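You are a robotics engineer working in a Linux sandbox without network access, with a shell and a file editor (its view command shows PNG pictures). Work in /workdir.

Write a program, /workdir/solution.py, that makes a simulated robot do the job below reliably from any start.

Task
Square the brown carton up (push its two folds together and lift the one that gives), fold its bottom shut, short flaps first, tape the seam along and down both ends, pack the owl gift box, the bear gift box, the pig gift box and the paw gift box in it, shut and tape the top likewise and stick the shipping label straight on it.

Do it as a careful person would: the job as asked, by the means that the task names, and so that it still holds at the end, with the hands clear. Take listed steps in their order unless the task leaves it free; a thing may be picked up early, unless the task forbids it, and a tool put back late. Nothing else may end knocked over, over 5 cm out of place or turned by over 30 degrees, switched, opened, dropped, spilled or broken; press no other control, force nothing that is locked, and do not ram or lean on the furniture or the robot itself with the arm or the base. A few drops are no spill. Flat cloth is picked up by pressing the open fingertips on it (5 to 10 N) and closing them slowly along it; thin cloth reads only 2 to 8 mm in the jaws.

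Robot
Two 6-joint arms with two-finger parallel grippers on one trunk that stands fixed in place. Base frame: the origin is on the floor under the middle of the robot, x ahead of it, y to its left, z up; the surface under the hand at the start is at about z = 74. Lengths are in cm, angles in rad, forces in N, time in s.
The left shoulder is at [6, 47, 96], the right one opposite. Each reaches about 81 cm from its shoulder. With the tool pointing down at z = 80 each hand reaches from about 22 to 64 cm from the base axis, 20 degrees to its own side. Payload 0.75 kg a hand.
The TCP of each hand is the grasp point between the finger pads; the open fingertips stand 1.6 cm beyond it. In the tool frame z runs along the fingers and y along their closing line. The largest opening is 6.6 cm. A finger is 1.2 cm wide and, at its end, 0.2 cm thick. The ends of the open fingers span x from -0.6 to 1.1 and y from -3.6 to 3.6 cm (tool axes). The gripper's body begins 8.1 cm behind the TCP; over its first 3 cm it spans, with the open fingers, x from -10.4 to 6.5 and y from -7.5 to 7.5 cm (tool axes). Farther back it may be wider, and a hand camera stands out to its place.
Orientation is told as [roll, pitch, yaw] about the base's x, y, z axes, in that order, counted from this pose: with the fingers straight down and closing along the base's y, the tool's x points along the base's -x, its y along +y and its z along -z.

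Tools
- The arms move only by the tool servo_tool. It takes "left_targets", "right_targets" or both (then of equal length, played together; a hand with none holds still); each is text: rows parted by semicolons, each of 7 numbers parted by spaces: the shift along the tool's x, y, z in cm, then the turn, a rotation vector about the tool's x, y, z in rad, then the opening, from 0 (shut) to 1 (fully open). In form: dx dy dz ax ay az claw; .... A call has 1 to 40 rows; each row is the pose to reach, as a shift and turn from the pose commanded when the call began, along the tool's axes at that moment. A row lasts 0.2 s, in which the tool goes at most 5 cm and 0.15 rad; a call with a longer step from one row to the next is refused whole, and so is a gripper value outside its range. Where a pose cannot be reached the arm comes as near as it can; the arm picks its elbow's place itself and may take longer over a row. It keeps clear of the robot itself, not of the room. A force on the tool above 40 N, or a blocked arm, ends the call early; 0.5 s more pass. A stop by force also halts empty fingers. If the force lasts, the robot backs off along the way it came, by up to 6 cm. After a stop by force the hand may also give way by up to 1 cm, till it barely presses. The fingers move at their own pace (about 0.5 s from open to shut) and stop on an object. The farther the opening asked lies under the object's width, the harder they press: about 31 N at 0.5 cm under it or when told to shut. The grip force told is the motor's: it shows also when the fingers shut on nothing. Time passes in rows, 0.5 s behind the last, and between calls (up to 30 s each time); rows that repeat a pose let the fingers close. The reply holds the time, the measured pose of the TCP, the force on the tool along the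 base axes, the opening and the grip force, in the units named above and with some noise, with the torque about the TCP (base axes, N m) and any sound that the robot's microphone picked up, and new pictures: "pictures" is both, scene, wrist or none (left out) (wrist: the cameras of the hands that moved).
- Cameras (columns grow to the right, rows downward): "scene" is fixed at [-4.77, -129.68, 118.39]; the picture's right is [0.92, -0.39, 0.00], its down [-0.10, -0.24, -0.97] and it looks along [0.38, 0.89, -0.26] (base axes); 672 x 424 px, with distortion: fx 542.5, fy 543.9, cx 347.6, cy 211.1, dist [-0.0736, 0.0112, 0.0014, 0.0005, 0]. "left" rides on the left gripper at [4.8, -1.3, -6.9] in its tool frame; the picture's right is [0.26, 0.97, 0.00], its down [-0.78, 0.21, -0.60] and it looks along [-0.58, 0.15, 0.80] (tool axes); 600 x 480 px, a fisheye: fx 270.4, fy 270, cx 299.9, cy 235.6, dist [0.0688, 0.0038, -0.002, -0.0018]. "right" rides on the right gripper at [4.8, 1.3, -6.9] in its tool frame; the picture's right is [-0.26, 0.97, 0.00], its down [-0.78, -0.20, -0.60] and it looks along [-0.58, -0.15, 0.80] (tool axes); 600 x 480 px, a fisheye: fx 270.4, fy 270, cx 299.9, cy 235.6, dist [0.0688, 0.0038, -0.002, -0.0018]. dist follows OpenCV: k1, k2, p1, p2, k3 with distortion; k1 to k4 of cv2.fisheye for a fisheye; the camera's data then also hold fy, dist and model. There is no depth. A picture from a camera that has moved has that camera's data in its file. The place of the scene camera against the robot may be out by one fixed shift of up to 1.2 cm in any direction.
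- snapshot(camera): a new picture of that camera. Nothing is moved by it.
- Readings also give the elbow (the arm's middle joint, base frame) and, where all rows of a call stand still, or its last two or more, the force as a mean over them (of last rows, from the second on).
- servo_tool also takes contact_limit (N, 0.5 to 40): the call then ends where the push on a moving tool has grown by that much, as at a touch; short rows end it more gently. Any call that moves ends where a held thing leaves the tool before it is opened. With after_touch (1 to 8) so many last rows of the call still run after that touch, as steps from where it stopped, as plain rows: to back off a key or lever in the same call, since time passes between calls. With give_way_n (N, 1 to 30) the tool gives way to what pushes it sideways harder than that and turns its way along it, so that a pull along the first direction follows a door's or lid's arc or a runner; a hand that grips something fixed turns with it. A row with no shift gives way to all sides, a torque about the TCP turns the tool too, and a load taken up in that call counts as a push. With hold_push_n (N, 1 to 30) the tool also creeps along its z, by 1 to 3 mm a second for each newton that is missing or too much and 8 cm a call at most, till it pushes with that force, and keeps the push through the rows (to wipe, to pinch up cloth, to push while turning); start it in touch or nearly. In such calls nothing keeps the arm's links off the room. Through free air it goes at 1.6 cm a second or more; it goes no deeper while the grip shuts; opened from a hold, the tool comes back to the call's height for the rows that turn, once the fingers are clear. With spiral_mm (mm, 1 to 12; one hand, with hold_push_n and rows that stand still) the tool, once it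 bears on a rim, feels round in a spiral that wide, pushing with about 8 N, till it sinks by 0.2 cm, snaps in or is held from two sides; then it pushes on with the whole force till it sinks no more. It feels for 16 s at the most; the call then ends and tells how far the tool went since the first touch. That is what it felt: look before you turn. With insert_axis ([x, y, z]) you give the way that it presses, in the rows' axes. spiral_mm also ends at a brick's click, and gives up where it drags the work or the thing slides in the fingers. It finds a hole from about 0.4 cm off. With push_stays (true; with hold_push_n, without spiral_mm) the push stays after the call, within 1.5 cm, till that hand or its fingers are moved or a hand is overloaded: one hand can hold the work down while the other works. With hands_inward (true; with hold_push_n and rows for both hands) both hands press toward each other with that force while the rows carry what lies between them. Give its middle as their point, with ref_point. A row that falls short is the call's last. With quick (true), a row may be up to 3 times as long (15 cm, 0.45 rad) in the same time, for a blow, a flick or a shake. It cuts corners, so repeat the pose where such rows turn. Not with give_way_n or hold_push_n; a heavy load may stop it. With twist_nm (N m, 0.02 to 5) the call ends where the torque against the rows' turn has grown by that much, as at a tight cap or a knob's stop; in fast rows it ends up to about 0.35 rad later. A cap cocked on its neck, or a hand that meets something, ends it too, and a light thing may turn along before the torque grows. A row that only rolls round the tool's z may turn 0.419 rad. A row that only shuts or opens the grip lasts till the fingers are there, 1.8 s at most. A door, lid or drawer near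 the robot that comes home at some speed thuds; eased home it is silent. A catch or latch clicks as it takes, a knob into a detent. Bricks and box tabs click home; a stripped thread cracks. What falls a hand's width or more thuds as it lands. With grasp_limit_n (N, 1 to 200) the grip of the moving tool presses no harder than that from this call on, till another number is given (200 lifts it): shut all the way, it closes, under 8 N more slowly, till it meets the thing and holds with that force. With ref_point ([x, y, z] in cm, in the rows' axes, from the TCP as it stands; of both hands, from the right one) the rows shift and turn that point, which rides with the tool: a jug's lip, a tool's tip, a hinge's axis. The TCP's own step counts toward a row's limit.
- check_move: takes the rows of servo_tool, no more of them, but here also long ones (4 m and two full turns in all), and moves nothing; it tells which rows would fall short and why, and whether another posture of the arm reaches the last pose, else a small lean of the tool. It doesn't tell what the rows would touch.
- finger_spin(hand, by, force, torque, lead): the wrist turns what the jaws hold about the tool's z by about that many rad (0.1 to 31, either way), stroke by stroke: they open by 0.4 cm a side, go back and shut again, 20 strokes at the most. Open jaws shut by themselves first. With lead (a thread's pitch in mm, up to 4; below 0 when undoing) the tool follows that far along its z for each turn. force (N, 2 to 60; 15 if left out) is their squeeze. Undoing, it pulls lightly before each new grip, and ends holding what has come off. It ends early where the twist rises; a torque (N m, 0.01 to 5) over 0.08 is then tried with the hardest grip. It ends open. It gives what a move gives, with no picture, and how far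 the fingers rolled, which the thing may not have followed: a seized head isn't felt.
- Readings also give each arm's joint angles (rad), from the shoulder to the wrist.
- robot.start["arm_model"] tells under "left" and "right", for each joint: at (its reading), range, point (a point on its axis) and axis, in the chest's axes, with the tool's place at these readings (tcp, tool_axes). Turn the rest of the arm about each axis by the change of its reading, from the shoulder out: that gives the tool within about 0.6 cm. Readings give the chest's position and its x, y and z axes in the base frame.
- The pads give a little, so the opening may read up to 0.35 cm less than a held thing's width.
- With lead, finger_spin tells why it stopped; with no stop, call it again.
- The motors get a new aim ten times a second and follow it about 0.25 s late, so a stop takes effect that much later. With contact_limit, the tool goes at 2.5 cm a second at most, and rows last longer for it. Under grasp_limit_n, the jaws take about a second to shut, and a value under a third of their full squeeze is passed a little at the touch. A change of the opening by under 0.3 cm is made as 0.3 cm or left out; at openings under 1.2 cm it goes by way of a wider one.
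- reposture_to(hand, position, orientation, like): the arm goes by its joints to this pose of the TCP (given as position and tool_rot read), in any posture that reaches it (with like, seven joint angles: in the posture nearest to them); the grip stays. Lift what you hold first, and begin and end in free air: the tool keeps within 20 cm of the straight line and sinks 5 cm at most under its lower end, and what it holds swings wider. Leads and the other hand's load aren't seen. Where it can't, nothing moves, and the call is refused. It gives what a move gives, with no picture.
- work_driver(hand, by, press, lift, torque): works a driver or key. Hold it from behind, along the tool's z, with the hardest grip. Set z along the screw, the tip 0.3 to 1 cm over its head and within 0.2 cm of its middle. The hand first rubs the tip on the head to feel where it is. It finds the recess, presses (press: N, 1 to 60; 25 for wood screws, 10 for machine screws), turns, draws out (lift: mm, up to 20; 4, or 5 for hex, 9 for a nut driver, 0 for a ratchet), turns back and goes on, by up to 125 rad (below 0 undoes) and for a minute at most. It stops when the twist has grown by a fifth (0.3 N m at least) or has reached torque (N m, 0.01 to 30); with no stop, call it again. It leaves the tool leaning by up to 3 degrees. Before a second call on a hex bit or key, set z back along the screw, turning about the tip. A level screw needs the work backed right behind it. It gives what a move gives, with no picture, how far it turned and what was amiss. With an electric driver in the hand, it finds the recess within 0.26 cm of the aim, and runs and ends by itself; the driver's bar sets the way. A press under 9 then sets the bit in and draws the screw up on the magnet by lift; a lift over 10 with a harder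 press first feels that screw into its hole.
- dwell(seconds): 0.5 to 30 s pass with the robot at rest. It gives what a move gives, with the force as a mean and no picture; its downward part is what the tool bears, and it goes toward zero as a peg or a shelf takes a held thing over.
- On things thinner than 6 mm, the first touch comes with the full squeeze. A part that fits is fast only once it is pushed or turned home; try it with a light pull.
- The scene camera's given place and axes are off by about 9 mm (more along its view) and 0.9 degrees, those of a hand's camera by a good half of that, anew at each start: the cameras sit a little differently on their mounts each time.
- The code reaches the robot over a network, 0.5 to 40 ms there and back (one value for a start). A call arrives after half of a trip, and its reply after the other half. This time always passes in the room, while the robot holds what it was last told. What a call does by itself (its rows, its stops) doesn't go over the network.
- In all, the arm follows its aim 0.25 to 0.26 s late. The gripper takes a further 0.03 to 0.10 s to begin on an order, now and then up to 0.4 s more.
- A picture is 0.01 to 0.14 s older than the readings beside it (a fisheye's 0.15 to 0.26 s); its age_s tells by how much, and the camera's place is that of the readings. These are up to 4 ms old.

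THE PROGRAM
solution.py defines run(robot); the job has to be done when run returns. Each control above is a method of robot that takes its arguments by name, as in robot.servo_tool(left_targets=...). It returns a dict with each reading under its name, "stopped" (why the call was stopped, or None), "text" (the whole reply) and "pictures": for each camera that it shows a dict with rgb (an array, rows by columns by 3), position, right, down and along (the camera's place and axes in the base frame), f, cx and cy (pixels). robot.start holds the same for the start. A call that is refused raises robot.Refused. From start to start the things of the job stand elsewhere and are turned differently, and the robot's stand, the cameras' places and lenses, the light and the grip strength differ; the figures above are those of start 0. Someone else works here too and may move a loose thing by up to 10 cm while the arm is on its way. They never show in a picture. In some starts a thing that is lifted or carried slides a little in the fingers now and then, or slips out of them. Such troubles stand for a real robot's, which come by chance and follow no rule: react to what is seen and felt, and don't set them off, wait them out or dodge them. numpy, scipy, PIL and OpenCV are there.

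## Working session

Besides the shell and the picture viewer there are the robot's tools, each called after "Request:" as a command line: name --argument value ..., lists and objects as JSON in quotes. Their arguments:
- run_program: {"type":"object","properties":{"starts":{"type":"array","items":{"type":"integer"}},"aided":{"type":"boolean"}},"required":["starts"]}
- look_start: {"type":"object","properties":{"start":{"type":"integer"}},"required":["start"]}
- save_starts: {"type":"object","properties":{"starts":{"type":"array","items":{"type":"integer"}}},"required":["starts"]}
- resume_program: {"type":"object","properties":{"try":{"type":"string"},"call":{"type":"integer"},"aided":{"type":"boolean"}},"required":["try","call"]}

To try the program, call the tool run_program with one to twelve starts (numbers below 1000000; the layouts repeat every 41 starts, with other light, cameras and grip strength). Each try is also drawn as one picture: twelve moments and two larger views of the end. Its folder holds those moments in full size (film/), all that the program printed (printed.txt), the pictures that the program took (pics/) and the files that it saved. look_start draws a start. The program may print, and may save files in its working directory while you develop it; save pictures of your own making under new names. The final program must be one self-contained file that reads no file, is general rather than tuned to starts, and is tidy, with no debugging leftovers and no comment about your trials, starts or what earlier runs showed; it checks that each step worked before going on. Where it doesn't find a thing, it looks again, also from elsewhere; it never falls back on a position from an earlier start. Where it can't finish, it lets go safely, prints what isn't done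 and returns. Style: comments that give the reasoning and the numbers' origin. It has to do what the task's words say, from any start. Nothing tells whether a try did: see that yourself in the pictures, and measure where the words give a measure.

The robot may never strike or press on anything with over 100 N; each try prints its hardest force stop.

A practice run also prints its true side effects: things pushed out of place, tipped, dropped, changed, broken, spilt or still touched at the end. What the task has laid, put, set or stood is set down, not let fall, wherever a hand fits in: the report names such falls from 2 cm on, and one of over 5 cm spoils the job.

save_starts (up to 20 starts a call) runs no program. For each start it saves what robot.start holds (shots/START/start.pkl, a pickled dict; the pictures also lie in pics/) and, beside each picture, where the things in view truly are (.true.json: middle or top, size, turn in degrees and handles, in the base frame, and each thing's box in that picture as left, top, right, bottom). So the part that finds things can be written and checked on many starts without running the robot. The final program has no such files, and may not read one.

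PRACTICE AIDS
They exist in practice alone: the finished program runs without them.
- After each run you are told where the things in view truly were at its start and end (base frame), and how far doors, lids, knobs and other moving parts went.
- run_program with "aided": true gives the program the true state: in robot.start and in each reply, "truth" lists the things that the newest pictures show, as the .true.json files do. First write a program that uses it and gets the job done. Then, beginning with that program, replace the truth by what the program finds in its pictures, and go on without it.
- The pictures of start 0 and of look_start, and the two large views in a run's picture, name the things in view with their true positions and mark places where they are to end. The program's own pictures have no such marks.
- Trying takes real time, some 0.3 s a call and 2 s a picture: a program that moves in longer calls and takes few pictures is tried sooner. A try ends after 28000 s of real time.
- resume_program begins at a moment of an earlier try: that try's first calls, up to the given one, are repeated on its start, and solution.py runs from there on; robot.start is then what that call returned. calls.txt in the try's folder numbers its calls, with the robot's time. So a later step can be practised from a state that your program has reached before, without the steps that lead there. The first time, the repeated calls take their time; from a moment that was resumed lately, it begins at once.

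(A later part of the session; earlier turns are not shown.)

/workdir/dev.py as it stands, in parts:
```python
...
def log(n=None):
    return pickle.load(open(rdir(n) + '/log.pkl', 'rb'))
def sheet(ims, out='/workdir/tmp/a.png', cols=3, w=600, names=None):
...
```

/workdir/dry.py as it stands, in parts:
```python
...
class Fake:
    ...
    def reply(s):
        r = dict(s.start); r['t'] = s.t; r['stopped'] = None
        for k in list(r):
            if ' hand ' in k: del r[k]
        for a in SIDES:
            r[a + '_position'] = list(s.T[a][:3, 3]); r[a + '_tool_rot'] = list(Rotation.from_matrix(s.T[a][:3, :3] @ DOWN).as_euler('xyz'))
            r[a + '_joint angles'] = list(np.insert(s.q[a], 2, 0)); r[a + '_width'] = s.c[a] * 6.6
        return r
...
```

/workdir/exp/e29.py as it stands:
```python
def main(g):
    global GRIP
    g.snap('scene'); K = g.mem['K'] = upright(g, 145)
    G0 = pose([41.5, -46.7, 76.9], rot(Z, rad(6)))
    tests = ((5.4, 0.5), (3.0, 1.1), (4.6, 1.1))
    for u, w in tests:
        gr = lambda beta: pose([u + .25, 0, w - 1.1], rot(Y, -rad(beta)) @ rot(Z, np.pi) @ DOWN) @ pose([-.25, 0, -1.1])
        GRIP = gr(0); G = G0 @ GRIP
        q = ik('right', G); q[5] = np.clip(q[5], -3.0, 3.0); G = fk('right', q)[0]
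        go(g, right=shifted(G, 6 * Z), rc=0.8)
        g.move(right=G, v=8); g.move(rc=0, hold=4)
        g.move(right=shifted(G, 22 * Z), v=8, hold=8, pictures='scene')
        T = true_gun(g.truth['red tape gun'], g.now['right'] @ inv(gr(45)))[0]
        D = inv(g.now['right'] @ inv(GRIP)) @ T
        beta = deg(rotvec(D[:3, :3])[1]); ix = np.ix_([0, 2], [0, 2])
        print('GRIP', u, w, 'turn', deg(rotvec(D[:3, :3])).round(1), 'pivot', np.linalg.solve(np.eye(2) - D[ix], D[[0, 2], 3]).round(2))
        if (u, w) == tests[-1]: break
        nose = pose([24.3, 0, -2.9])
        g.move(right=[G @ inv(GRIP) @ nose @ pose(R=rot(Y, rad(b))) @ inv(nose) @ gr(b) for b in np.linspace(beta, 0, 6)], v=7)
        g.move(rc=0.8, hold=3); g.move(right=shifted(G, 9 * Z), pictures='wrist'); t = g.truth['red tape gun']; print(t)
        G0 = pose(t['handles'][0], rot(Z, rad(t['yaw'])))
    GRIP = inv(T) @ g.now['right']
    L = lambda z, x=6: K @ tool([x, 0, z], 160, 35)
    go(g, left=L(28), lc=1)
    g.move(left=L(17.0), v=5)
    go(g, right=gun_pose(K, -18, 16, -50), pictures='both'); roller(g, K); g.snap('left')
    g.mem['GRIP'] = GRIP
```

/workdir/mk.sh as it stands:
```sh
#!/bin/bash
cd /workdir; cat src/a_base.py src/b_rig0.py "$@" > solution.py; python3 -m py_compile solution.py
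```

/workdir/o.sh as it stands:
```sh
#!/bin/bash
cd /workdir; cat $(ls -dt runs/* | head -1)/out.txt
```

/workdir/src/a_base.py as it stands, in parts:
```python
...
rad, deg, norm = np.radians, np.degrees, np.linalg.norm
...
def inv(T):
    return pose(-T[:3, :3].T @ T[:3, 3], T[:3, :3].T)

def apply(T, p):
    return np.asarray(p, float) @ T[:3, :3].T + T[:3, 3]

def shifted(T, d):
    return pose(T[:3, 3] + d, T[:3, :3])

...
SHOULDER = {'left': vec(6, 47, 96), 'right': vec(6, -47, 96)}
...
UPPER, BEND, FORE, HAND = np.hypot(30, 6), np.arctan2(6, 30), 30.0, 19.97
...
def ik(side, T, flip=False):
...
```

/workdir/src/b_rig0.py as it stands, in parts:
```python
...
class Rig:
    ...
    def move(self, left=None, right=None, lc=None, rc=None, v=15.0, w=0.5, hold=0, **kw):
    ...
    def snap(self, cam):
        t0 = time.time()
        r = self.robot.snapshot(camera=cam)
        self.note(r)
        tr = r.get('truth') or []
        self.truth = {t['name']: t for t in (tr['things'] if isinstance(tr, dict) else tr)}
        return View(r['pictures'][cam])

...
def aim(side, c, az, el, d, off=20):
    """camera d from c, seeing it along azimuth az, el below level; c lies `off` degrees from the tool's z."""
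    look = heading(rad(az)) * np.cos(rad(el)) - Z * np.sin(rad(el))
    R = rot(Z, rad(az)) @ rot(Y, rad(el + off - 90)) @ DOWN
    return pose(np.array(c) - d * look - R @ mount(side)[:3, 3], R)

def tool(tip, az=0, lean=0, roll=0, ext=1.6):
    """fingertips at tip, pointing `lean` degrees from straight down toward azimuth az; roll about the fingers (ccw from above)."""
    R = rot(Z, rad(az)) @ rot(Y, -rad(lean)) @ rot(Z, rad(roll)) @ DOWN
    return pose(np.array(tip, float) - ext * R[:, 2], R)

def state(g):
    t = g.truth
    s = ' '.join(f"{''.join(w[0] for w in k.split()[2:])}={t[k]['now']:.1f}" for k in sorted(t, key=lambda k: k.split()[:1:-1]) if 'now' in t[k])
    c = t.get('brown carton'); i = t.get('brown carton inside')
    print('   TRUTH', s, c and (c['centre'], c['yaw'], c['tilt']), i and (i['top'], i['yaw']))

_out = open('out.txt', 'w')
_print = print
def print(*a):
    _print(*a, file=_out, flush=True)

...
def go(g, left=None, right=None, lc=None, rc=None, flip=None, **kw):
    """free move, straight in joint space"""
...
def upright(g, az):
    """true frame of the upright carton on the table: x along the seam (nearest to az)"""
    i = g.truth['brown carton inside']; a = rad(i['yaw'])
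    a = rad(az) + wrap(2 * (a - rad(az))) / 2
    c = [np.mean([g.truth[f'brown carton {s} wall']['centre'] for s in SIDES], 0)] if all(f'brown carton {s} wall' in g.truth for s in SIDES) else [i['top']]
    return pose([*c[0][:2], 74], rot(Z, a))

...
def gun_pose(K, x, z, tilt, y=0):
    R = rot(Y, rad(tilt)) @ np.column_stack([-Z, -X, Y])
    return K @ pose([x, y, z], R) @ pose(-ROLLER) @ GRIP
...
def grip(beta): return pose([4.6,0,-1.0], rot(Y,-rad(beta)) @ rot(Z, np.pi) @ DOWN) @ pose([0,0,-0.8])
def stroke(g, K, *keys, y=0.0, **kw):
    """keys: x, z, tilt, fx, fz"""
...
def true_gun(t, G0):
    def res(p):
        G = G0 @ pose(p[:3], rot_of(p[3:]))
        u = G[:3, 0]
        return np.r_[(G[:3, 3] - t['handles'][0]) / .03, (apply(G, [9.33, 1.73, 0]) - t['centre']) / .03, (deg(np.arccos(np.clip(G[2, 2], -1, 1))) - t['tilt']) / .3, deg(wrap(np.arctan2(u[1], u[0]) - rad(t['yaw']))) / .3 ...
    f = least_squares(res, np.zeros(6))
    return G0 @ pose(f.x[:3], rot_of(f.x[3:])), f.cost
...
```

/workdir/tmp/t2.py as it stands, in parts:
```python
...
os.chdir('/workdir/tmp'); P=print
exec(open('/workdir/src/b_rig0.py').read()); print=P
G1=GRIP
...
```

```bash
cd /workdir && ./o.sh; cat dev.py
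```

```text
restored /workdir/runs/035_start16/cmds.pkl 22
import pickle, glob, json, sys, os
exec(open('/workdir/src/a_base.py').read())
from PIL import Image
np.set_printoptions(suppress=True, linewidth=200, precision=2)
def last(k=1):
    return sorted(glob.glob('/workdir/runs/*'), key=lambda p:int(os.path.basename(p).split('_')[0]))[-k]
def rdir(n):
    return last() if n is None else glob.glob('/workdir/runs/%03d_*' % int(n))[0]
def load(f):
    d = json.load(open(f[:-4] + '.json')); d['rgb'] = np.array(Image.open(f).convert('RGB'))
    return View(d)
def pics(n=None, cam=''):
    return sorted(glob.glob(rdir(n) + f'/pics/*{cam}.png'), key=lambda p:int(os.path.basename(p).split('_')[0]))
def log(n=None):
    return pickle.load(open(rdir(n) + '/log.pkl', 'rb'))
def sheet(ims, out='/workdir/tmp/a.png', cols=3, w=600, names=None):
    o = []
    for k, im in enumerate(ims):
        name = names[k] if names else ''
        if isinstance(im, str):
            name = name or os.path.basename(im)[:-4]
            f = im; im = np.array(Image.open(im).convert('RGB'))
            if f.endswith('left.png') or f.endswith('right.png'): im = im[::-1, ::-1]
        im = cv2.resize(np.ascontiguousarray(im), (w, int(im.shape[0] * w / im.shape[1])), interpolation=cv2.INTER_AREA if w < im.shape[1] else cv2.INTER_CUBIC)
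        cv2.putText(im, name, (4, 14), 0, 0.5, (255, 255, 0), 1, cv2.LINE_AA)
        o.append(im)
    rows = [o[i:i + cols] for i in range(0, len(o), cols)]
    hs = [max(i.shape[0] for i in r) for r in rows]
    W = np.zeros((sum(hs), w * min(cols, len(o)), 3), np.uint8); y = 0
    for r, h in zip(rows, hs):
        for k, im in enumerate(r): W[y:y + im.shape[0], k * w:(k + 1) * w] = im
        y += h
    Image.fromarray(W).save(out)
def top(v, z, x0, x1, y0, y1, s=10, grid=5):
    xs = x1 - (np.arange(int((x1 - x0) * s)) + .5) / s; ys = y1 - (np.arange(int((y1 - y0) * s)) + .5) / s
    P = np.stack([*np.meshgrid(xs, ys, indexing='ij'), np.full((len(xs), len(ys)), z)], -1)
    uv = v.project(P).astype(np.float32)
    im = cv2.remap(v.rgb, uv[..., 0], uv[..., 1], cv2.INTER_CUBIC)
    if grid:
        for x in range(int(np.ceil(x0 / grid)) * grid, int(x1) + 1, grid):
            cv2.putText(im, str(x), (0, int((x1 - x) * s)), 0, .4, (255, 255, 0), 1)
            for y in range(int(np.ceil(y0 / grid)) * grid, int(y1) + 1, grid):
                cv2.drawMarker(im, (int((y1 - y) * s), int((x1 - x) * s)), (0, 255, 0), 0, 5)
                cv2.putText(im, str(y), (int((y1 - y) * s), im.shape[0] - 3), 0, .4, (255, 255, 0), 1)
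    return im
if __name__ == '__main__':
    a = sys.argv[1:]
    cam = a[0] if a else ''
    if cam == 'all': cam = ''
    fs = [f for f in pics(None, cam) if not os.path.basename(f).startswith('000')]
    if len(a) > 3: fs = eval('fs[%s]' % a[3])
    sheet(fs, cols=int(a[1]) if len(a) > 1 else 3, w=int(a[2]) if len(a) > 2 else 500)
```

```bash
cd /workdir && tail -12 runs/035_start16/out.txt; cat exp/e29.py; cat dry.py | head -70; cat > tmp/t1.py <<'E'
exec(open('dev.py').read())
src=open('src/b_rig0.py').read().replace("_out = open('out.txt', 'w')","_out=sys.stdout")
exec(src)
L=log(37); e=L[-1]
K=e['mem']['K']; print(e['mem'].keys())
t={x['name']:x for x in e['reply']['truth']}
print(t['red tape gun'])
GRIP=grip(55)
G,c=true_gun(t['red tape gun'], e['cmd']['right']@inv(GRIP)); print(c); print(inv(G)@e['cmd']['right']); print(grip(55))
E
python3 tmp/t1.py
```

```text
#14 t=235 r p=44.5 -46.5 77.8 e=-0.1 0.1 -0.2 er=1 F=-1 -0 2 w=5.28
#15 t=236 r p=44.5 -46.6 86.8 e=-0.2 0.0 -0.2 er=1 F=0 0 -2 w=5.28
{'name': 'red tape gun', 'centre': [50.4, -43.1, 76.9], 'size': [30.7, 12.5, 5.8], 'yaw': 15.0, 'tilt': 0, 'foot_top_z': [74.0, 79.8], 'handles': [[41.8, -47.3, 76.9]]}
#16 t=237 r p=46.3 -45.9 84.0 e=0.0 0.2 -0.0 er=1 F=-2 0 0 w=5.28
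#17 t=238 r p=46.1 -45.9 78.0 e=-0.1 0.2 0.0 er=1 F=0 -0 0 w=5.28
#18 t=240 r p=46.1 -45.9 78.0 e=-0.1 0.2 -0.0 er=1 F=-0 0 10 w=2.22
#19 t=245 r p=46.0 -46.0 99.3 e=-0.3 0.1 -0.7 er=2 F=2 -0 -6 w=2.17
GRIP 4.6 1.1 turn [ 0.2 38.   1.3] pivot [ 4.59 -0.06]
#20 t=247 l p=30.6 -6.8 103.1 e=0.1 -0.1 -0.2 er=1 F=1 -3 0 w=6.57
#21 t=250 l p=30.3 -7.3 94.7 e=-0.2 -0.6 2.4 er=2 F=-4 3 16 w=6.51
#22 t=257 r p=63.3 -33.3 99.1 e=-0.1 -0.4 -0.9 er=1 F=-5 1 -4 w=2.17
   ROLLER read -18.0 0.6 15.4 tilt -51 yaw 0.4 lean 0.5 | true -18.2 -5.2 15.3 tilt -51 yaw -12.1 lean -11.8 c1 Mw 28
def main(g):
    global GRIP
    g.snap('scene'); K = g.mem['K'] = upright(g, 145)
    G0 = pose([41.5, -46.7, 76.9], rot(Z, rad(6)))
    tests = ((5.4, 0.5), (3.0, 1.1), (4.6, 1.1))
    for u, w in tests:
        gr = lambda beta: pose([u + .25, 0, w - 1.1], rot(Y, -rad(beta)) @ rot(Z, np.pi) @ DOWN) @ pose([-.25, 0, -1.1])
        GRIP = gr(0); G = G0 @ GRIP
        q = ik('right', G); q[5] = np.clip(q[5], -3.0, 3.0); G = fk('right', q)[0]
        go(g, right=shifted(G, 6 * Z), rc=0.8)
        g.move(right=G, v=8); g.move(rc=0, hold=4)
        g.move(right=shifted(G, 22 * Z), v=8, hold=8, pictures='scene')
        T = true_gun(g.truth['red tape gun'], g.now['right'] @ inv(gr(45)))[0]
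        D = inv(g.now['right'] @ inv(GRIP)) @ T
        beta = deg(rotvec(D[:3, :3])[1]); ix = np.ix_([0, 2], [0, 2])
        print('GRIP', u, w, 'turn', deg(rotvec(D[:3, :3])).round(1), 'pivot', np.linalg.solve(np.eye(2) - D[ix], D[[0, 2], 3]).round(2))
        if (u, w) == tests[-1]: break
        nose = pose([24.3, 0, -2.9])
        g.move(right=[G @ inv(GRIP) @ nose @ pose(R=rot(Y, rad(b))) @ inv(nose) @ gr(b) for b in np.linspace(beta, 0, 6)], v=7)
        g.move(rc=0.8, hold=3); g.move(right=shifted(G, 9 * Z), pictures='wrist'); t = g.truth['red tape gun']; print(t)
        G0 = pose(t['handles'][0], rot(Z, rad(t['yaw'])))
    GRIP = inv(T) @ g.now['right']
    L = lambda z, x=6: K @ tool([x, 0, z], 160, 35)
    go(g, left=L(28), lc=1)
    g.move(left=L(17.0), v=5)
    go(g, right=gun_pose(K, -18, 16, -50), pictures='both'); roller(g, K); g.snap('left')
    g.mem['GRIP'] = GRIP
"""dry.py START | dry.py RUN CALL(log n): run solution.py on an ideal robot, report limits and near collisions"""
import sys, os, pickle, json, glob
import numpy as np
os.chdir('/workdir/tmp')
ns = {}
exec(open('/workdir/solution.py').read(), ns); globals().update({k: v for k, v in ns.items() if k != 'print' and not k.startswith('__')})
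class Fake:
    class Refused(Exception): pass
    def __init__(s, start):
        s.start = start; s.n = 0
        s.q = {a: np.delete(start[a + '_joint angles'], 2) for a in SIDES}
        s.T = {a: pose(start[a + '_position'], Rotation.from_euler('xyz', start[a + '_tool_rot']).as_matrix() @ DOWN) for a in SIDES}
        s.c = {a: start[a + '_width'] / 6.6 for a in SIDES}; s.t = start['t']; s.hist = []
    def reply(s):
        r = dict(s.start); r['t'] = s.t; r['stopped'] = None
        for k in list(r):
            if ' hand ' in k: del r[k]
        for a in SIDES:
            r[a + '_position'] = list(s.T[a][:3, 3]); r[a + '_tool_rot'] = list(Rotation.from_matrix(s.T[a][:3, :3] @ DOWN).as_euler('xyz'))
            r[a + '_joint angles'] = list(np.insert(s.q[a], 2, 0)); r[a + '_width'] = s.c[a] * 6.6
        return r
    def snapshot(s, camera): s.n += 1; return s.reply()
    def check_move(s, **k): return {"text": ""}
    def dwell(s, seconds): s.n += 1; return s.reply()
    def reposture_to(s, hand, position, orientation, like):
        s.n += 1; s.q[hand] = np.delete(like, 2); s.T[hand] = fk(hand, s.q[hand])[0]; print(f'#{s.n} reposture {hand}'); return s.reply()
    def servo_tool(s, **kw):
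        s.n += 1
        rows = {a: [[float(x) for x in r.split()] for r in kw[a + '_targets'].split(';')] for a in SIDES if a + '_targets' in kw}
        T0 = dict(s.T); w = {}
        def note(k, v, i):
            if k not in w or v < w[k][0]: w[k] = (round(float(v), 2), i)
        n = len(next(iter(rows.values())))
        for i in range(n):
            for a in rows:
                r = rows[a][i]; T = T0[a] @ pose(r[:3], rot_of(r[3:6]))
                d = gap(T, s.T[a]); assert d[0] <= 5 and d[1] <= .15 or kw.get('quick'), (s.n, i, d)
                s.T[a] = T; s.c[a] = r[6]; q = ik_near(a, T, s.q[a])
                if q is None: note(a + ' far', -1, i); continue
                if np.abs(q - s.q[a]).max() > .5: note(a + ' jump', -np.abs(q - s.q[a]).max(), i)
                s.q[a] = q; m = np.minimum(q - Q_LO, Q_HI - q)
                if m.min() < .04: note(f'{a} q{m.argmin()}', m.min(), i)
            B = {a: arm_balls(a, s.q[a], s.c[a]) for a in SIDES}
            d = to_balls(B['left'], B['right']).min()
            if d < 2: note('arms', d, i)
            for a in rows:
                d = to_block(B[a], STAND).min()
                if d < 1.5: note(a + ' stand', d, i)
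                d = (B[a][22:, 2] - B[a][22:, 3]).min() - 74
                if d < 1: note(a + ' table', d, i)
        s.t += .2 * n + .5; s.hist.append((s.n, dict(s.q), dict(s.c)))
        if w or '-v' in sys.argv: print(f'#{s.n} rows={n}', w, *[(a[0], s.q[a].round(2).tolist()) for a in rows])
        return s.reply()
a = [x for x in sys.argv[1:] if x != '-v']
base = pickle.load(open(f'/workdir/shots/{int(a[0]) % 41 if len(a) == 1 else 0}/start.pkl', 'rb'))
if len(a) == 1:
    base['truth'] = sum([json.load(open(f))['things'] for f in glob.glob(f'/workdir/shots/{int(a[0]) % 41}/pics/*.true.json')], [])
    f = Fake(base)
else:
    L = pickle.load(open(glob.glob('/workdir/runs/%03d_*' % int(a[0]))[0] + '/log.pkl', 'rb'))
    tr = {}
    for e in L:
        if e['n'] <= int(a[1]):
            for t in e['reply'].get('truth') or []: tr[t['name']] = t
            if 'left_position' in e['reply']: last = e
    st = dict(last['reply']); st['pictures'] = base['pictures']; st['truth'] = list(tr.values())
    f = Fake(st); f.T = dict(last['cmd'])
try: run(f)
finally:
    print('dry end', f.n, 'calls', round(f.t), 's'); pickle.dump(f.hist, open('hist.pkl', 'wb'))
dict_keys(['C', 'H', 'K', 'key'])
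{'name': 'red tape gun', 'centre': [61.9, -29.3, 94.0], 'size': [30.7, 12.5, 5.8], 'yaw': 121.0, 'tilt': 102, 'foot_top_z': [79.3, 108.7], 'handles': [[64.9, -35.0, 101.0]]}
1.4471795439761304
[[ 0.57 -0.01  0.82  2.63]
 [-0.03 -1.    0.01 -0.78]
 [ 0.82 -0.03 -0.57  0.02]
 [ 0.    0.    0.    1.  ]]
[[ 0.57 -0.    0.82  3.94]
 [-0.   -1.    0.    0.  ]
 [ 0.82 -0.   -0.57 -0.54]
 [ 0.    0.    0.    1.  ]]
```

```bash
cd /workdir && cat >> tmp/t1.py <<'E'
GRIP=inv(G)@e['cmd']['right']
for k in [(-18,16,-50),(-16,14,-50),(-15,14,-45),(-12.6,14,-50),(-12.6,18.3,-50),(-11.3,19.55,-25),(-9,19.55,-10),(5,19.55,25),(11.3,19.55,45),(12.6,18.3,68),(12.6,14,68),(16,26,10)]:
    T=gun_pose(K,*k); print(k, round(norm(T[:3,3]-HAND*T[:3,2]-SHOULDER['right']),1), ik('right',T), ik('right',T,True))
print(e['reply'].keys(), K)
E
python3 tmp/t1.py | tail -18
```

```text
 [ 0.82 -0.   -0.57 -0.54]
 [ 0.    0.    0.    1.  ]]
(-18, 16, -50) 63.4 None None
(-16, 14, -50) 61.3 None None
(-15, 14, -45) 59.6 [ 0.02  0.91  0.56  0.95  1.73 -0.48] [ 0.02  0.91  0.56 -2.19 -1.73  2.66]
(-12.6, 14, -50) 58.7 [ 0.02  0.88  0.7   1.    1.7  -0.51] [ 0.02  0.88  0.7  -2.14 -1.7   2.63]
(-12.6, 18.3, -50) 59.9 [ 0.02  0.91  0.51  1.02  1.79 -0.37] [ 0.02  0.91  0.51 -2.12 -1.79  2.77]
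(-11.3, 19.55, -25) 56.0 [ 0.2   0.41  0.98  0.69  1.5  -0.51] [ 0.2   0.41  0.98 -2.46 -1.5   2.63]
(-9, 19.55, -10) 52.7 [ 0.41  0.17  1.23  0.43  1.28 -0.45] [ 0.41  0.17  1.23 -2.71 -1.28  2.69]
(5, 19.55, 25) 50.5 [ 1.36  0.1   1.37 -0.63  1.28  0.4 ] [ 1.36  0.1   1.37  2.51 -1.28 -2.74]
(11.3, 19.55, 45) 55.0 [ 1.69  0.46  1.06 -0.96  1.59  0.51] [ 1.69  0.46  1.06  2.18 -1.59 -2.63]
(12.6, 18.3, 68) 57.7 [ 1.82  0.85  0.82 -1.24  1.78  0.43] [ 1.82  0.85  0.82  1.9  -1.78 -2.71]
(12.6, 14, 68) 56.9 [ 1.82  0.89  0.9  -1.22  1.75  0.54] [ 1.82  0.89  0.9   1.92 -1.75 -2.6 ]
(16, 26, 10) 57.0 [ 1.4   0.22  0.89 -0.41  1.53  0.37] [ 1.4   0.22  0.89  2.73 -1.53 -2.78]
dict_keys(['stopped', 'text', 'taken', 'truth']) [[ -0.8  -0.6   0.   35.8]
 [  0.6  -0.8   0.  -11.1]
 [  0.    0.    1.   74. ]
 [  0.    0.    0.    1. ]]
```

```bash
cd /workdir && cat > exp/e30.py <<'E'
def main(g):
    global GRIP
    K = g.mem['K']; g.mem['key'] = (-17, 15, -35, 0, 0); GRIP = grip(55)
    def cal():
        global GRIP
        g.mem['GRIP'] = GRIP = inv(true_gun(g.truth['red tape gun'], g.now['right'] @ inv(GRIP))[0]) @ g.cmd['right']
    g.snap('scene'); cal(); g.move(right=gun_pose(K, -17, 15, -35))
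    to = lambda *k: stroke(g, K, *k)
    to((-15, 14, -40, 0, 0)); cal()
    to((-12.6, 14, -40, 0, 0))
    for f in (2, 3, 4, 5):
        to((-12.6, 14, -40, f, 0))
        if 'heard' in g.reply: break
    to((-12.6, 14.5, -40, 5, 1), (-12.6, 18.3, -40, 5, 1))
    to((-12.2, 19.2, -35, 4, -3), (-11.3, 19.55, -25, 1, -6), (-9, 19.55, -10, 1, -7))
    to((-3, 19.55, 5, 1, -7))
    L = lambda z: K @ tool([1, -5.8, z], 125, 45)
    g.move(left=[shifted(g.cmd['left'], 4 * Z), K @ tool([5, -6, 22], 140, 40), L(21)], lc=0, v=8)
    g.move(left=L(17), v=5, pictures='scene'); state(g); K = upright(g, 145)
    to((5, 19.55, 25, 1, -7))
    to((11.3, 19.55, 45, 1, -7))
    to((12.2, 19.2, 60, -3, -4), (12.6, 18.3, 68, -5, -1))
    to((12.6, 14, 68, -5, -1)); state(g)
    for t in (60, 52, 44, 36, 28):
        to((12.6, 14, t, -5, -1))
        if 'snap' in g.reply.get('heard', ''): break
    to((12.6, 14, t, 0, 0), (16, 14, t, 0, 0), (16, 26, 10, 0, 0)); state(g)
    g.move(left=shifted(g.cmd['left'], [0, 5, 8]))
    g.move(right=[gun_pose(K, 5, 26, 0, 10), gun_pose(K, -22, 22, 0, 22)])
    go(g, left=aim('left', apply(K, [11, 0, 16]), -55, 35, 20, 15), lc=1, pictures='both')
E
./mk.sh exp/e30.py
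```

```text
(no output)
```

Request:
resume_program --try "035_start16" --call 85 --aided true

```text
start 16: the program ran to its end; ended at 303 s after 25 calls; force stops 0; side effects: pk gun is still touched; picture: runs/038_start16/film.png
truly, at the start (base frame, cm): brown carton middle [40.6, -7.4, 74.2], turned -103.0 degrees; owl gift box middle [35.8, 28.1, 76.1], turned -113.0 degrees; brown carton inside top [36.3, -6.4, 82.3], turned -103.0 degrees; bear gift box middle [26.8, 28.5, 75.6], turned -78.0 degrees; pig gift box middle [41.0, 12.7, 75.7], turned -110.0 degrees; paw gift box middle [31.7, 13.2, 75.4], turned -90.0 degrees; shipping label middle [48.9, 24.8, 81.5], turned -59.0 degrees; label feeder middle [51.1, 26.2, 77.7], turned -59.0 degrees; brown carton left bottom flap middle [32.8, -2.5, 74.8], turned to 0.0 degrees (shut 90.0, open 0.0); brown carton front bottom flap middle [31.7, -5.4, 74.2], turned to 0.0 degrees (shut 90.0, open 0.0); brown carton back bottom flap middle [28.1, -20.9, 75.1], turned to 0.0 degrees (shut 90.0, open 0.0); brown carton left wall middle [41.3, -4.5, 74.8], turned to 2.0 degrees (shut 90.0, open 0.0); brown carton right bottom flap middle [27.8, -23.9, 74.5], turned to -0.0 degrees (shut 90.0, open 0.0); brown carton back wall middle [37.0, -23.0, 75.1], turned to 178.0 degrees (shut 90.0, open 0.0); brown carton right wall middle [36.3, -26.0, 74.5], turned to 2.0 degrees (shut 90.0, open 0.0); brown carton left top flap middle [49.8, -6.5, 74.8], turned to 0.0 degrees (shut 90.0, open 0.0)
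truly, at the end (base frame, cm): brown carton middle [31.1, -16.9, 87.1], turned -33.0 degrees; owl gift box middle [35.8, 28.1, 76.1], turned -113.0 degrees; brown carton inside top [35.6, -10.1, 91.6], turned -33.0 degrees; bear gift box middle [26.8, 28.5, 75.6], turned -78.0 degrees; pig gift box middle [41.6, 13.6, 75.7], turned -102.0 degrees; paw gift box middle [31.7, 13.2, 75.4], turned -90.0 degrees; shipping label middle [48.0, 25.6, 81.5], turned -65.0 degrees; red tape gun middle [42.7, -45.6, 110.2], turned 138.0 degrees; brown carton left bottom flap middle [29.6, -6.0, 91.8], turned to 90.1 degrees (shut 90.0, open 0.0); brown carton left wall middle [26.1, -3.8, 87.1], turned to 90.9 degrees (shut 90.0, open 0.0); brown carton back bottom flap middle [37.6, -6.5, 92.2], turned to 90.3 degrees (shut 90.0, open 0.0); brown carton front bottom flap middle [33.3, -13.5, 92.2], turned to 90.3 degrees (shut 90.0, open 0.0); brown carton back wall middle [39.9, -3.1, 87.1], turned to 89.1 degrees (shut 90.0, open 0.0); brown carton left top flap middle [26.1, -3.8, 78.4], turned to -0.1 degrees (shut 90.0, open 0.0); brown carton right bottom flap middle [41.3, -14.0, 91.8], turned to 90.0 degrees (shut 90.0, open 0.0); brown carton back top flap middle [39.8, -3.2, 78.0], turned to 1.5 degrees (shut 90.0, open 0.0)
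truly, parts that move: brown carton left bottom flap turns from 90 (shut) to 0 (open) degrees: 0 at the start, 0 to 90.2 on the way, 90.1 at the end; brown carton front bottom flap turns from 90 (shut) to 0 (open) degrees: 0 at the start, 0 to 90.3 on the way, 90.3 at the end; brown carton back bottom flap turns from 90 (shut) to 0 (open) degrees: 0 at the start, 0 to 90.3 on the way, 90.3 at the end; brown carton left wall turns from 90 (shut) to 0 (open) degrees: 2 at the start, 2 to 91 on the way, 90.9 at the end; brown carton right bottom flap turns from 90 (shut) to 0 (open) degrees: -0 at the start, -0 to 90.2 on the way, 90 at the end; brown carton back wall turns from 90 (shut) to 0 (open) degrees: 178 at the start, 89 to 178 on the way, 89.1 at the end; brown carton right wall turns from 90 (shut) to 0 (open) degrees: 2 at the start, 2 to 91 on the way, 90.9 at the end; brown carton left top flap turns from 90 (shut) to 0 (open) degrees: 0 at the start, -0.1 to 0 on the way, -0.1 at the end
```

```bash
cd /workdir && ./o.sh; python3 dev.py all 3 560 '-15:'
```

```text
restored /workdir/runs/035_start16/cmds.pkl 22
#2 t=259 r p=60.6 -29.9 103.9 e=0.0 -0.2 -0.7 er=1 F=-6 -1 -5 w=2.17
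#3 t=260 r p=60.2 -29.6 101.0 e=0.2 -0.2 -1.3 er=2 F=7 -1 -4 w=2.17
[-15.  14. -40.   0.   0.]
   ROLLER read -14.9 0.2 13.2 tilt -42 yaw 0.1 lean 0.5 | true -14.9 -0.7 13.7 tilt -41 yaw -0.9 lean 0.1 c1 Mw 19
#4 t=261 r p=57.9 -28.5 102.0 e=0.1 -0.3 -0.8 er=1 F=7 -0 -3 w=2.17
[-12.6  14.  -40.    0.    0. ]
   ROLLER read -12.6 0.2 13.5 tilt -41 yaw 0.2 lean 0.3 | true -12.7 0.2 14.4 tilt -39 yaw 0.1 lean 0.1 c1 Mw 12
#5 t=262 r p=57.7 -28.5 102.1 e=-0.1 -0.3 -0.8 er=1 F=6 -0 -4 w=2.18
[-12.6  14.  -40.    2.    0. ]
   ROLLER read -12.4 0.4 13.5 tilt -41 yaw 0.2 lean 0.5 | true -12.6 0.5 14.4 tilt -39 yaw 1.0 lean -0.0 c2 Mw 40
#6 t=263 r p=57.5 -28.5 102.2 e=-0.2 -0.3 -0.6 er=1 F=9 -1 -4 w=2.18
[-12.6  14.  -40.    3.    0. ]
   ROLLER read -12.3 0.6 13.7 tilt -41 yaw 0.6 lean 0.5 | true -12.6 0.6 14.4 tilt -39 yaw 1.0 lean 0.1 c2 Mw 47
#7 t=264 r p=57.5 -28.5 102.2 e=-0.2 -0.2 -0.6 er=2 F=5 -2 -4 w=2.18
   NOTE heard rip
[-12.6  14.  -40.    4.    0. ]
   ROLLER read -12.2 0.7 13.7 tilt -41 yaw 0.7 lean 0.8 | true -12.7 0.6 14.2 tilt -38 yaw 1.0 lean 0.2 c2 Mw 77
#8 t=266 r p=56.7 -27.4 107.7 e=-1.0 0.8 0.5 er=3 F=-2 -2 -3 w=2.24
   NOTE heard rip
[-12.6  18.3 -40.    5.    1. ]
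   ROLLER read -10.5 0.6 19.6 tilt -43 yaw 1.1 lean 1.2 | true -11.8 0.4 19.2 tilt -36 yaw 0.7 lean 1.1 c3 Mw 23
#9 t=269 r p=47.2 -20.4 113.2 e=-0.1 0.0 -0.8 er=2 F=4 2 1 w=2.17
[ -9.    19.55 -10.     1.    -7.  ]
   ROLLER read -8.5 0.7 18.9 tilt -11 yaw 1.3 lean 1.3 | true -8.4 0.5 19.6 tilt -9 yaw 2.3 lean 0.6 c2 Mw -29
#10 t=271 r p=37.6 -13.6 114.1 e=-0.5 -0.1 -0.7 er=2 F=2 3 1 w=2.17
   NOTE heard rip, rip
[-3.   19.55  5.    1.   -7.  ]
   ROLLER read -2.3 0.9 18.8 tilt 4 yaw 0.1 lean 1.3 | true -2.2 0.4 19.6 tilt 6 yaw -0.6 lean 0.0 c0 Mw -15
#11 t=274 l p=38.7 -4.5 96.3 e=0.2 0.3 0.1 er=1 F=-2 2 0 w=0.0
#12 t=275 l p=38.9 -5.0 94.8 e=0.3 -0.3 2.7 er=2 F=-2 4 19 w=0.0
   TRUTH bbf=90.3 fbf=90.3 lbf=90.2 rbf=90.2 btf=-3.7 ltf=-0.1 rtf=0.0 bw=89.0 lw=91.0 rw=91.0 ([30.6, -18.8, 87.1], -36.0, 90) ([35.3, -12.2, 91.6], -36.0)
#13 t=278 r p=24.2 -5.5 112.9 e=-0.9 -0.1 -0.7 er=2 F=-0 -3 -6 w=2.17
[ 5.   19.55 25.    1.   -7.  ]
   ROLLER read 6.4 0.9 18.6 tilt 23 yaw -0.4 lean 0.6 | true 6.4 0.1 19.6 tilt 26 yaw 0.6 lean -1.1 c1 Mw -31
#14 t=280 r p=13.7 2.1 109.1 e=-1.1 0.0 -0.9 er=3 F=1 -4 -5 w=2.17
   NOTE heard snap
[11.3  19.55 45.    1.   -7.  ]
   ROLLER read 13.0 0.6 18.1 tilt 42 yaw -0.4 lean -0.5 | true 13.4 -0.5 19.1 tilt 46 yaw 1.0 lean -3.0 c0 Mw -39
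#15 t=282 r p=11.2 4.9 102.4 e=1.7 -1.0 0.2 er=3 F=2 -4 -4 w=2.17
[12.6 18.3 68.  -5.  -1. ]
   ROLLER read 10.4 1.0 19.0 tilt 70 yaw -2.9 lean 1.1 | true 11.2 0.2 19.6 tilt 72 yaw -1.1 lean -0.0 c0 Mw -41
#16 t=284 r p=11.0 5.1 99.2 e=1.5 -0.9 1.3 er=6 F=-2 -0 7 w=2.27
   NOTE heard rip
[12.6 14.  68.  -5.  -1. ]
   ROLLER read 10.0 0.7 17.0 tilt 73 yaw -1.3 lean 2.8 | true 10.3 -0.3 19.5 tilt 82 yaw 0.7 lean -0.1 c1 Mw 156
   TRUTH bbf=90.3 fbf=90.3 lbf=90.1 rbf=90.0 btf=-4.1 ltf=-0.1 rtf=0.0 bw=89.1 lw=90.9 rw=90.9 ([30.5, -18.9, 87.1], -36.0, 90) ([35.3, -12.2, 91.6], -36.0)
#17 t=285 r p=12.7 4.0 101.6 e=2.0 -1.0 1.2 er=7 F=-2 5 4 w=2.29
[12.6 14.  60.  -5.  -1. ]
   ROLLER read 9.2 0.5 17.0 tilt 66 yaw -1.1 lean 3.0 | true 9.2 -0.4 19.5 tilt 75 yaw -0.0 lean -0.0 c1 Mw 132
#18 t=286 r p=14.3 2.9 103.9 e=2.0 -1.0 1.2 er=7 F=-3 5 5 w=2.29
   NOTE heard rip
[12.6 14.  52.  -5.  -1. ]
   ROLLER read 8.8 0.5 17.0 tilt 58 yaw -0.8 lean 2.8 | true 8.5 -0.5 19.4 tilt 67 yaw 0.4 lean 0.1 c2 Mw 122
#19 t=287 r p=16.1 1.4 106.2 e=2.1 -1.3 1.5 er=7 F=-1 4 7 w=2.29
[12.6 14.  44.  -5.  -1. ]
   ROLLER read 8.4 0.5 17.1 tilt 50 yaw 0.1 lean 2.5 | true 7.5 -0.5 19.6 tilt 60 yaw 1.0 lean 0.0 c0 Mw 121
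#20 t=288 r p=18.1 -0.3 108.2 e=2.1 -1.5 1.8 er=7 F=-2 4 10 w=2.29
   NOTE heard rip
[12.6 14.  36.  -5.  -1. ]
   ROLLER read 8.0 0.2 17.2 tilt 43 yaw 1.0 lean 1.5 | true 6.8 -0.7 19.5 tilt 52 yaw 1.4 lean -0.9 c1 Mw 131
#21 t=290 r p=20.3 -2.0 110.0 e=2.1 -1.6 2.3 er=7 F=-1 2 12 w=2.29
[12.6 14.  28.  -5.  -1. ]
   ROLLER read 7.7 -0.2 17.4 tilt 35 yaw 2.2 lean 0.5 | true 6.2 -0.9 19.6 tilt 44 yaw 3.3 lean -0.9 c1 Mw 133
#22 t=295 r p=20.6 -2.4 121.3 e=-0.0 -0.2 0.1 er=1 F=1 1 -5 w=2.24
   NOTE heard rip, snap
[16. 26. 10.  0.  0.]
   ROLLER read 15.9 0.1 26.1 tilt 10 yaw 0.6 lean -0.1 | true 16.9 -0.3 26.9 tilt 9 yaw 1.7 lean -1.4 c3 Mw -14
   TRUTH bbf=90.3 fbf=90.3 lbf=90.1 rbf=90.0 btf=-4.1 ltf=-0.1 rtf=0.0 bw=89.1 lw=90.9 rw=90.9 ([30.5, -18.9, 87.1], -36.0, 90) ([35.3, -12.2, 91.6], -36.0)
#23 t=296 l p=38.9 0.6 99.9 e=0.3 0.4 -0.2 er=1 F=3 -3 0 w=0.0
#24 t=300 r p=41.3 -45.4 116.6 e=-0.2 -0.9 -0.6 er=1 F=-2 0 -5 w=2.21
#25 t=303 l p=22.7 2.0 99.6 e=0.1 0.1 0.4 er=1 F=1 -3 0 w=6.57
```

View /workdir/tmp/a.png

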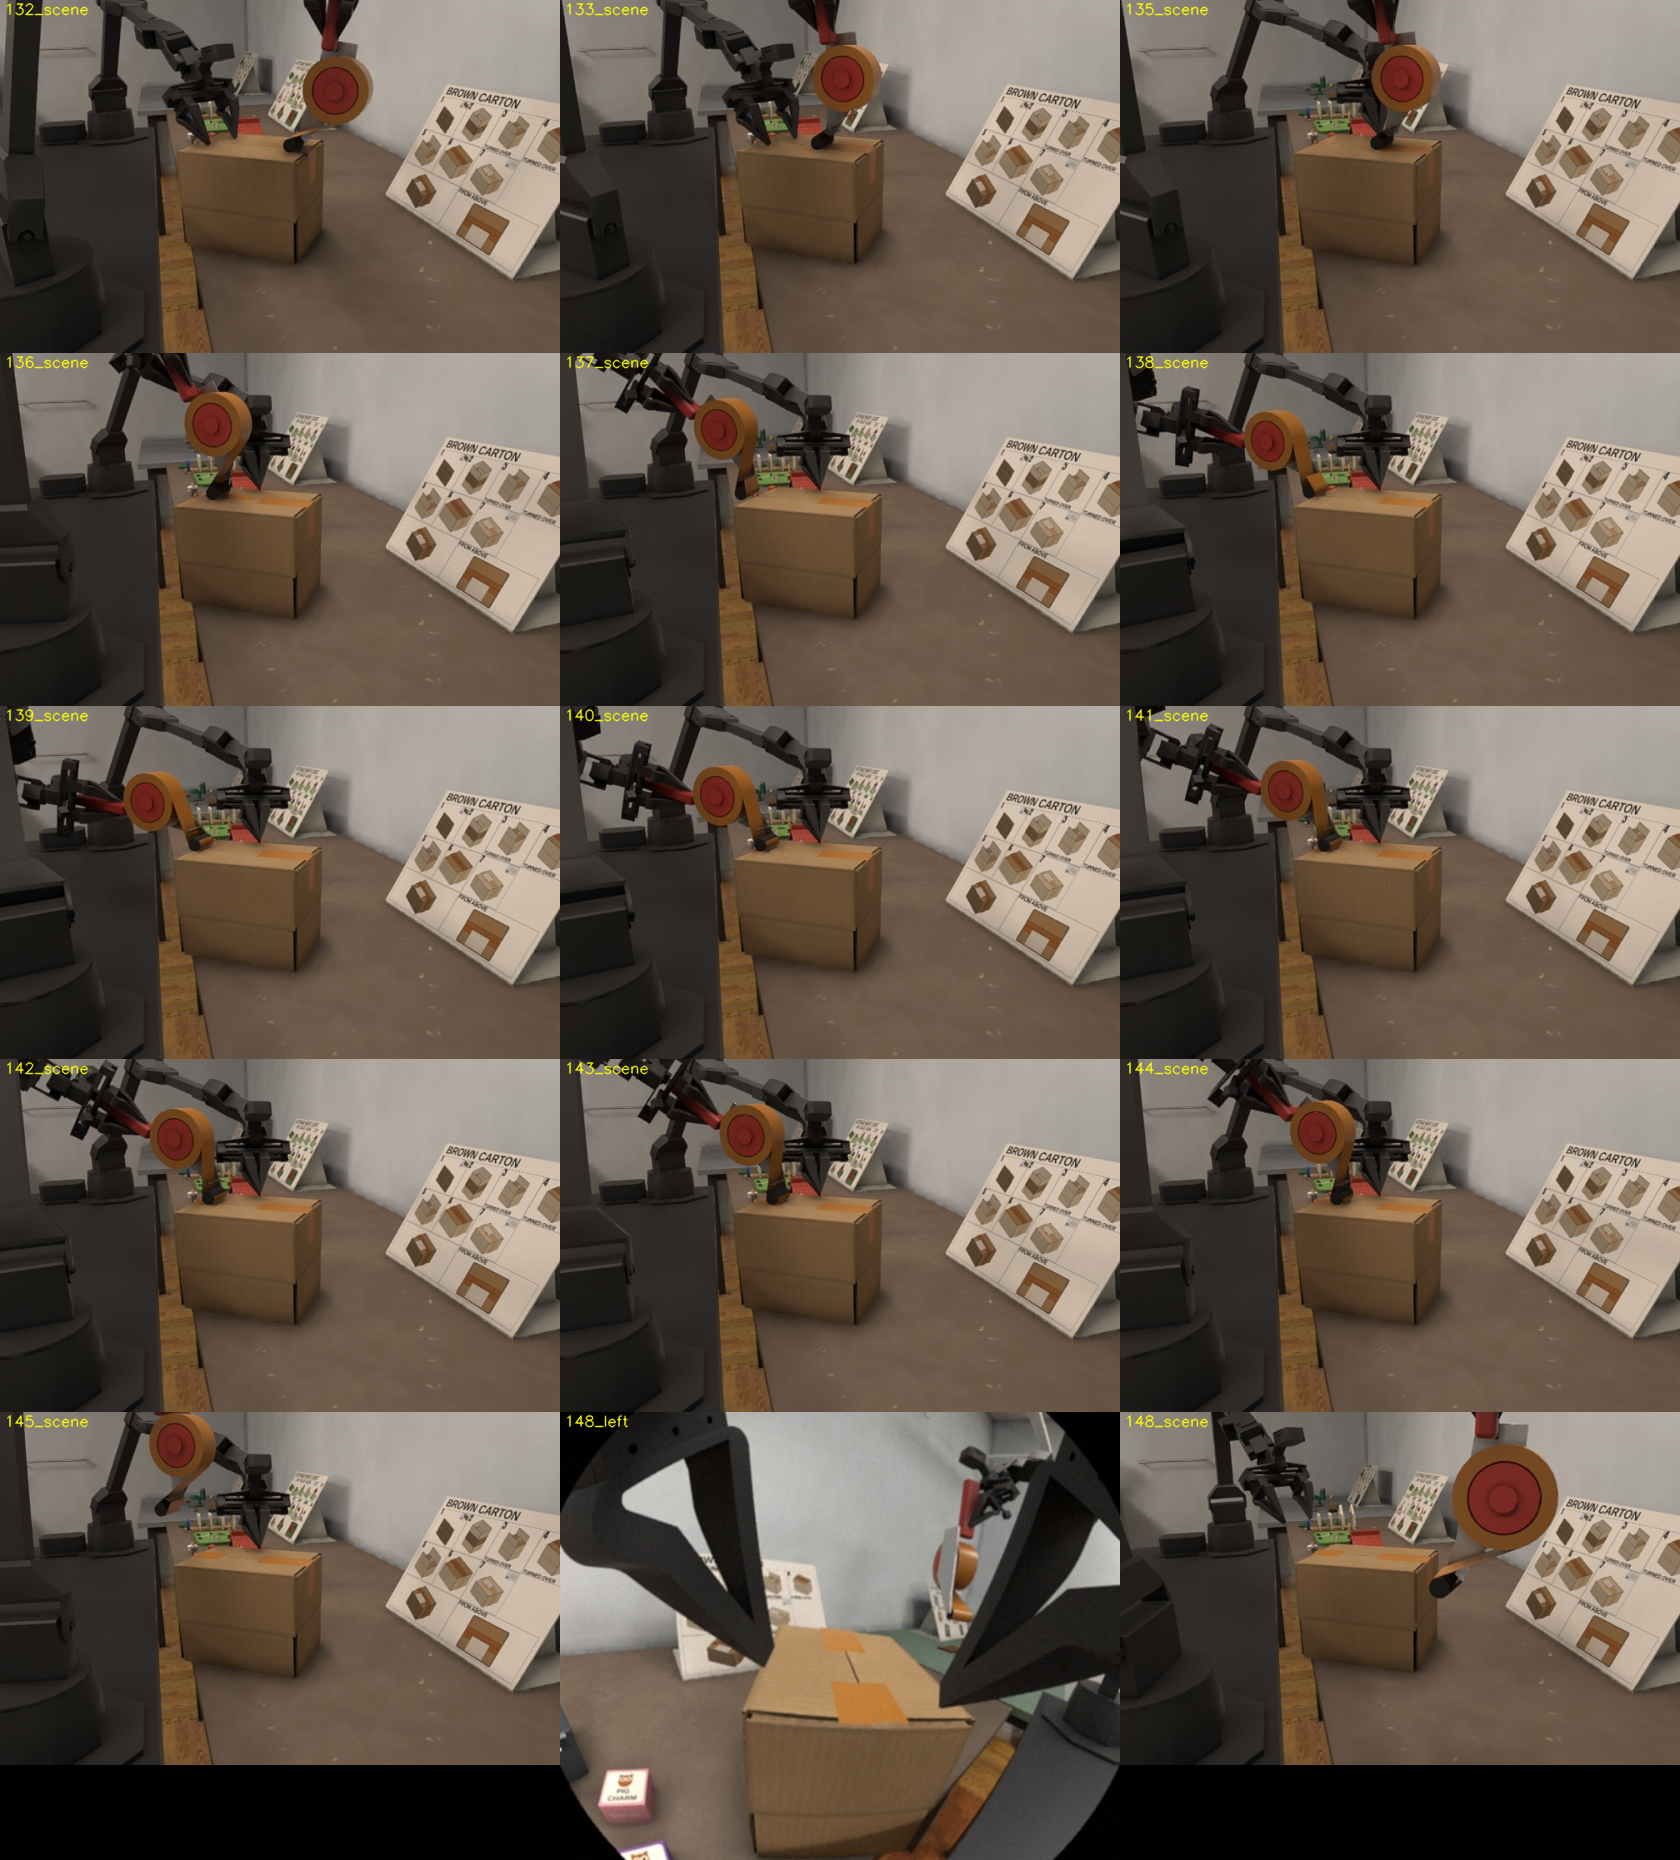

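```bash
cd /workdir && cat > exp/e31.py <<'E'
def main(g):
    global GRIP
    GRIP = g.mem['GRIP']; g.snap('scene'); K = upright(g, 145)
    y = 5.0
    to = lambda *k: stroke(g, K, *k, y=y)
    g.move(right=gun_pose(K, -9, 22, 10, y)); g.mem['key'] = (-9, 22, 10, 0, 0)
    H = 19.55; F = -12
    def lay(a, b): to((a, H + 1, 10, 0, 0), (a, H, 10, 0, 0), (a, H, 10, 0, F), (b, H, 10, 0, F))
    def up(b): to((b, H, 10, 0, 0), (b, H + 1, 10, 0, 0))
    lay(-9, -7); up(-7); lay(-5, -2); up(-2); lay(3, 7)
    to((-3, H, 10, 0, F)); to((8, H, 10, 0, F))
    to((8, H, -20, 0, -6))
    for t in (-28, -36, -44, -52):
        to((8, H, t, 0, -5))
        if 'snap' in g.reply.get('heard', ''): break
    to((8, H + 3, t, 0, 0), (4, H + 3, 10, 0, 0))
    y = 0
    g.move(right=gun_pose(K, 4, H + 3, 10, y))
    lay(4, 8)
    to((9, H, 35, 0, -10), (10, H, 55, 0, -8))
    to((11.3, H, 62, 0, -8))
    to((12.3, H, 66, 0, -8))
    to((12.3, 18, 68, 0, -2))
    to((12.6, 17.5, 68, -5, -2))
    to((12.6, 14, 68, -5, -1)); state(g)
    for t in (60, 52, 44, 36, 28):
        to((12.6, 14, t, -5, -1))
        if 'snap' in g.reply.get('heard', ''): break
    to((12.6, 14, t, 0, 0), (16, 14, t, 0, 0), (16, 26, 10, 0, 0)); state(g)
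    g.move(left=shifted(g.cmd['left'], [0, 5, 8]))
    g.move(right=[gun_pose(K, 5, 26, 0, 10), gun_pose(K, -22, 22, 0, 22)])
    go(g, left=aim('left', apply(K, [11, 0, 16]), -55, 45, 20, 15), lc=1, pictures='both')
E
./mk.sh exp/e31.py; cat >> dev.py <<'E'
def crop(fs, box, cols=4, w=400):
    x0, y0, x1, y1 = box
    sheet([np.array(Image.open(f).convert('RGB'))[y0:y1, x0:x1] if 'scene' in f else f for f in fs], cols=cols, w=w, names=[os.path.basename(f)[:-4] for f in fs])
E
```

```text
(no output)
```

Request:
resume_program --try "038_start16" --call 107 --aided true

```text
start 16: the program ran to its end; ended at 367 s after 32 calls; force stops 0; side effects: pk gun is still touched; picture: runs/039_start16/film.png
truly, at the start (base frame, cm): brown carton middle [40.6, -7.4, 74.2], turned -103.0 degrees; owl gift box middle [35.8, 28.1, 76.1], turned -113.0 degrees; brown carton inside top [36.3, -6.4, 82.3], turned -103.0 degrees; bear gift box middle [26.8, 28.5, 75.6], turned -78.0 degrees; pig gift box middle [41.0, 12.7, 75.7], turned -110.0 degrees; paw gift box middle [31.7, 13.2, 75.4], turned -90.0 degrees; shipping label middle [48.9, 24.8, 81.5], turned -59.0 degrees; label feeder middle [51.1, 26.2, 77.7], turned -59.0 degrees; brown carton left bottom flap middle [32.8, -2.5, 74.8], turned to 0.0 degrees (shut 90.0, open 0.0); brown carton front bottom flap middle [31.7, -5.4, 74.2], turned to 0.0 degrees (shut 90.0, open 0.0); brown carton back bottom flap middle [28.1, -20.9, 75.1], turned to 0.0 degrees (shut 90.0, open 0.0); brown carton left wall middle [41.3, -4.5, 74.8], turned to 2.0 degrees (shut 90.0, open 0.0); brown carton right bottom flap middle [27.8, -23.9, 74.5], turned to -0.0 degrees (shut 90.0, open 0.0);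 brown carton back wall middle [37.0, -23.0, 75.1], turned to 178.0 degrees (shut 90.0, open 0.0); brown carton right wall middle [36.3, -26.0, 74.5], turned to 2.0 degrees (shut 90.0, open 0.0); brown carton left top flap middle [49.8, -6.5, 74.8], turned to 0.0 degrees (shut 90.0, open 0.0)
truly, at the end (base frame, cm): brown carton middle [31.0, -17.1, 87.1], turned -33.0 degrees; owl gift box middle [35.8, 28.1, 76.1], turned -113.0 degrees; brown carton inside top [35.5, -10.3, 91.6], turned -33.0 degrees; bear gift box middle [26.8, 28.5, 75.6], turned -78.0 degrees; pig gift box middle [41.6, 13.6, 75.7], turned -102.0 degrees; paw gift box middle [31.7, 13.2, 75.4], turned -90.0 degrees; shipping label middle [48.0, 25.6, 81.5], turned -65.0 degrees; red tape gun middle [42.8, -45.9, 110.5], turned -168.0 degrees; brown carton left bottom flap middle [29.4, -6.3, 91.8], turned to 90.0 degrees (shut 90.0, open 0.0); brown carton left wall middle [26.0, -4.1, 87.1], turned to 90.8 degrees (shut 90.0, open 0.0); brown carton back bottom flap middle [37.5, -6.7, 92.2], turned to 90.3 degrees (shut 90.0, open 0.0); brown carton front bottom flap middle [33.2, -13.7, 92.2], turned to 90.2 degrees (shut 90.0, open 0.0); brown carton back wall middle [39.7, -3.3, 87.1], turned to 89.2 degrees (shut 90.0, open 0.0); brown carton left top flap middle [26.0, -4.1, 78.4], turned to -0.1 degrees (shut 90.0, open 0.0); brown carton right bottom flap middle [41.3, -14.1, 91.8], turned to 90.0 degrees (shut 90.0, open 0.0); brown carton back top flap middle [39.7, -3.4, 78.0], turned to 1.3 degrees (shut 90.0, open 0.0)
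truly, parts that move: brown carton left bottom flap turns from 90 (shut) to 0 (open) degrees: 0 at the start, 0 to 90.2 on the way, 90 at the end; brown carton front bottom flap turns from 90 (shut) to 0 (open) degrees: 0 at the start, 0 to 90.3 on the way, 90.2 at the end; brown carton back bottom flap turns from 90 (shut) to 0 (open) degrees: 0 at the start, 0 to 90.3 on the way, 90.3 at the end; brown carton left wall turns from 90 (shut) to 0 (open) degrees: 2 at the start, 2 to 91 on the way, 90.8 at the end; brown carton right bottom flap turns from 90 (shut) to 0 (open) degrees: -0 at the start, -0 to 90.2 on the way, 90 at the end; brown carton back wall turns from 90 (shut) to 0 (open) degrees: 178 at the start, 89 to 178 on the way, 89.2 at the end; brown carton right wall turns from 90 (shut) to 0 (open) degrees: 2 at the start, 2 to 91 on the way, 90.8 at the end; brown carton left top flap turns from 90 (shut) to 0 (open) degrees: 0 at the start, -0.1 to 0 on the way, -0.1 at the end
```

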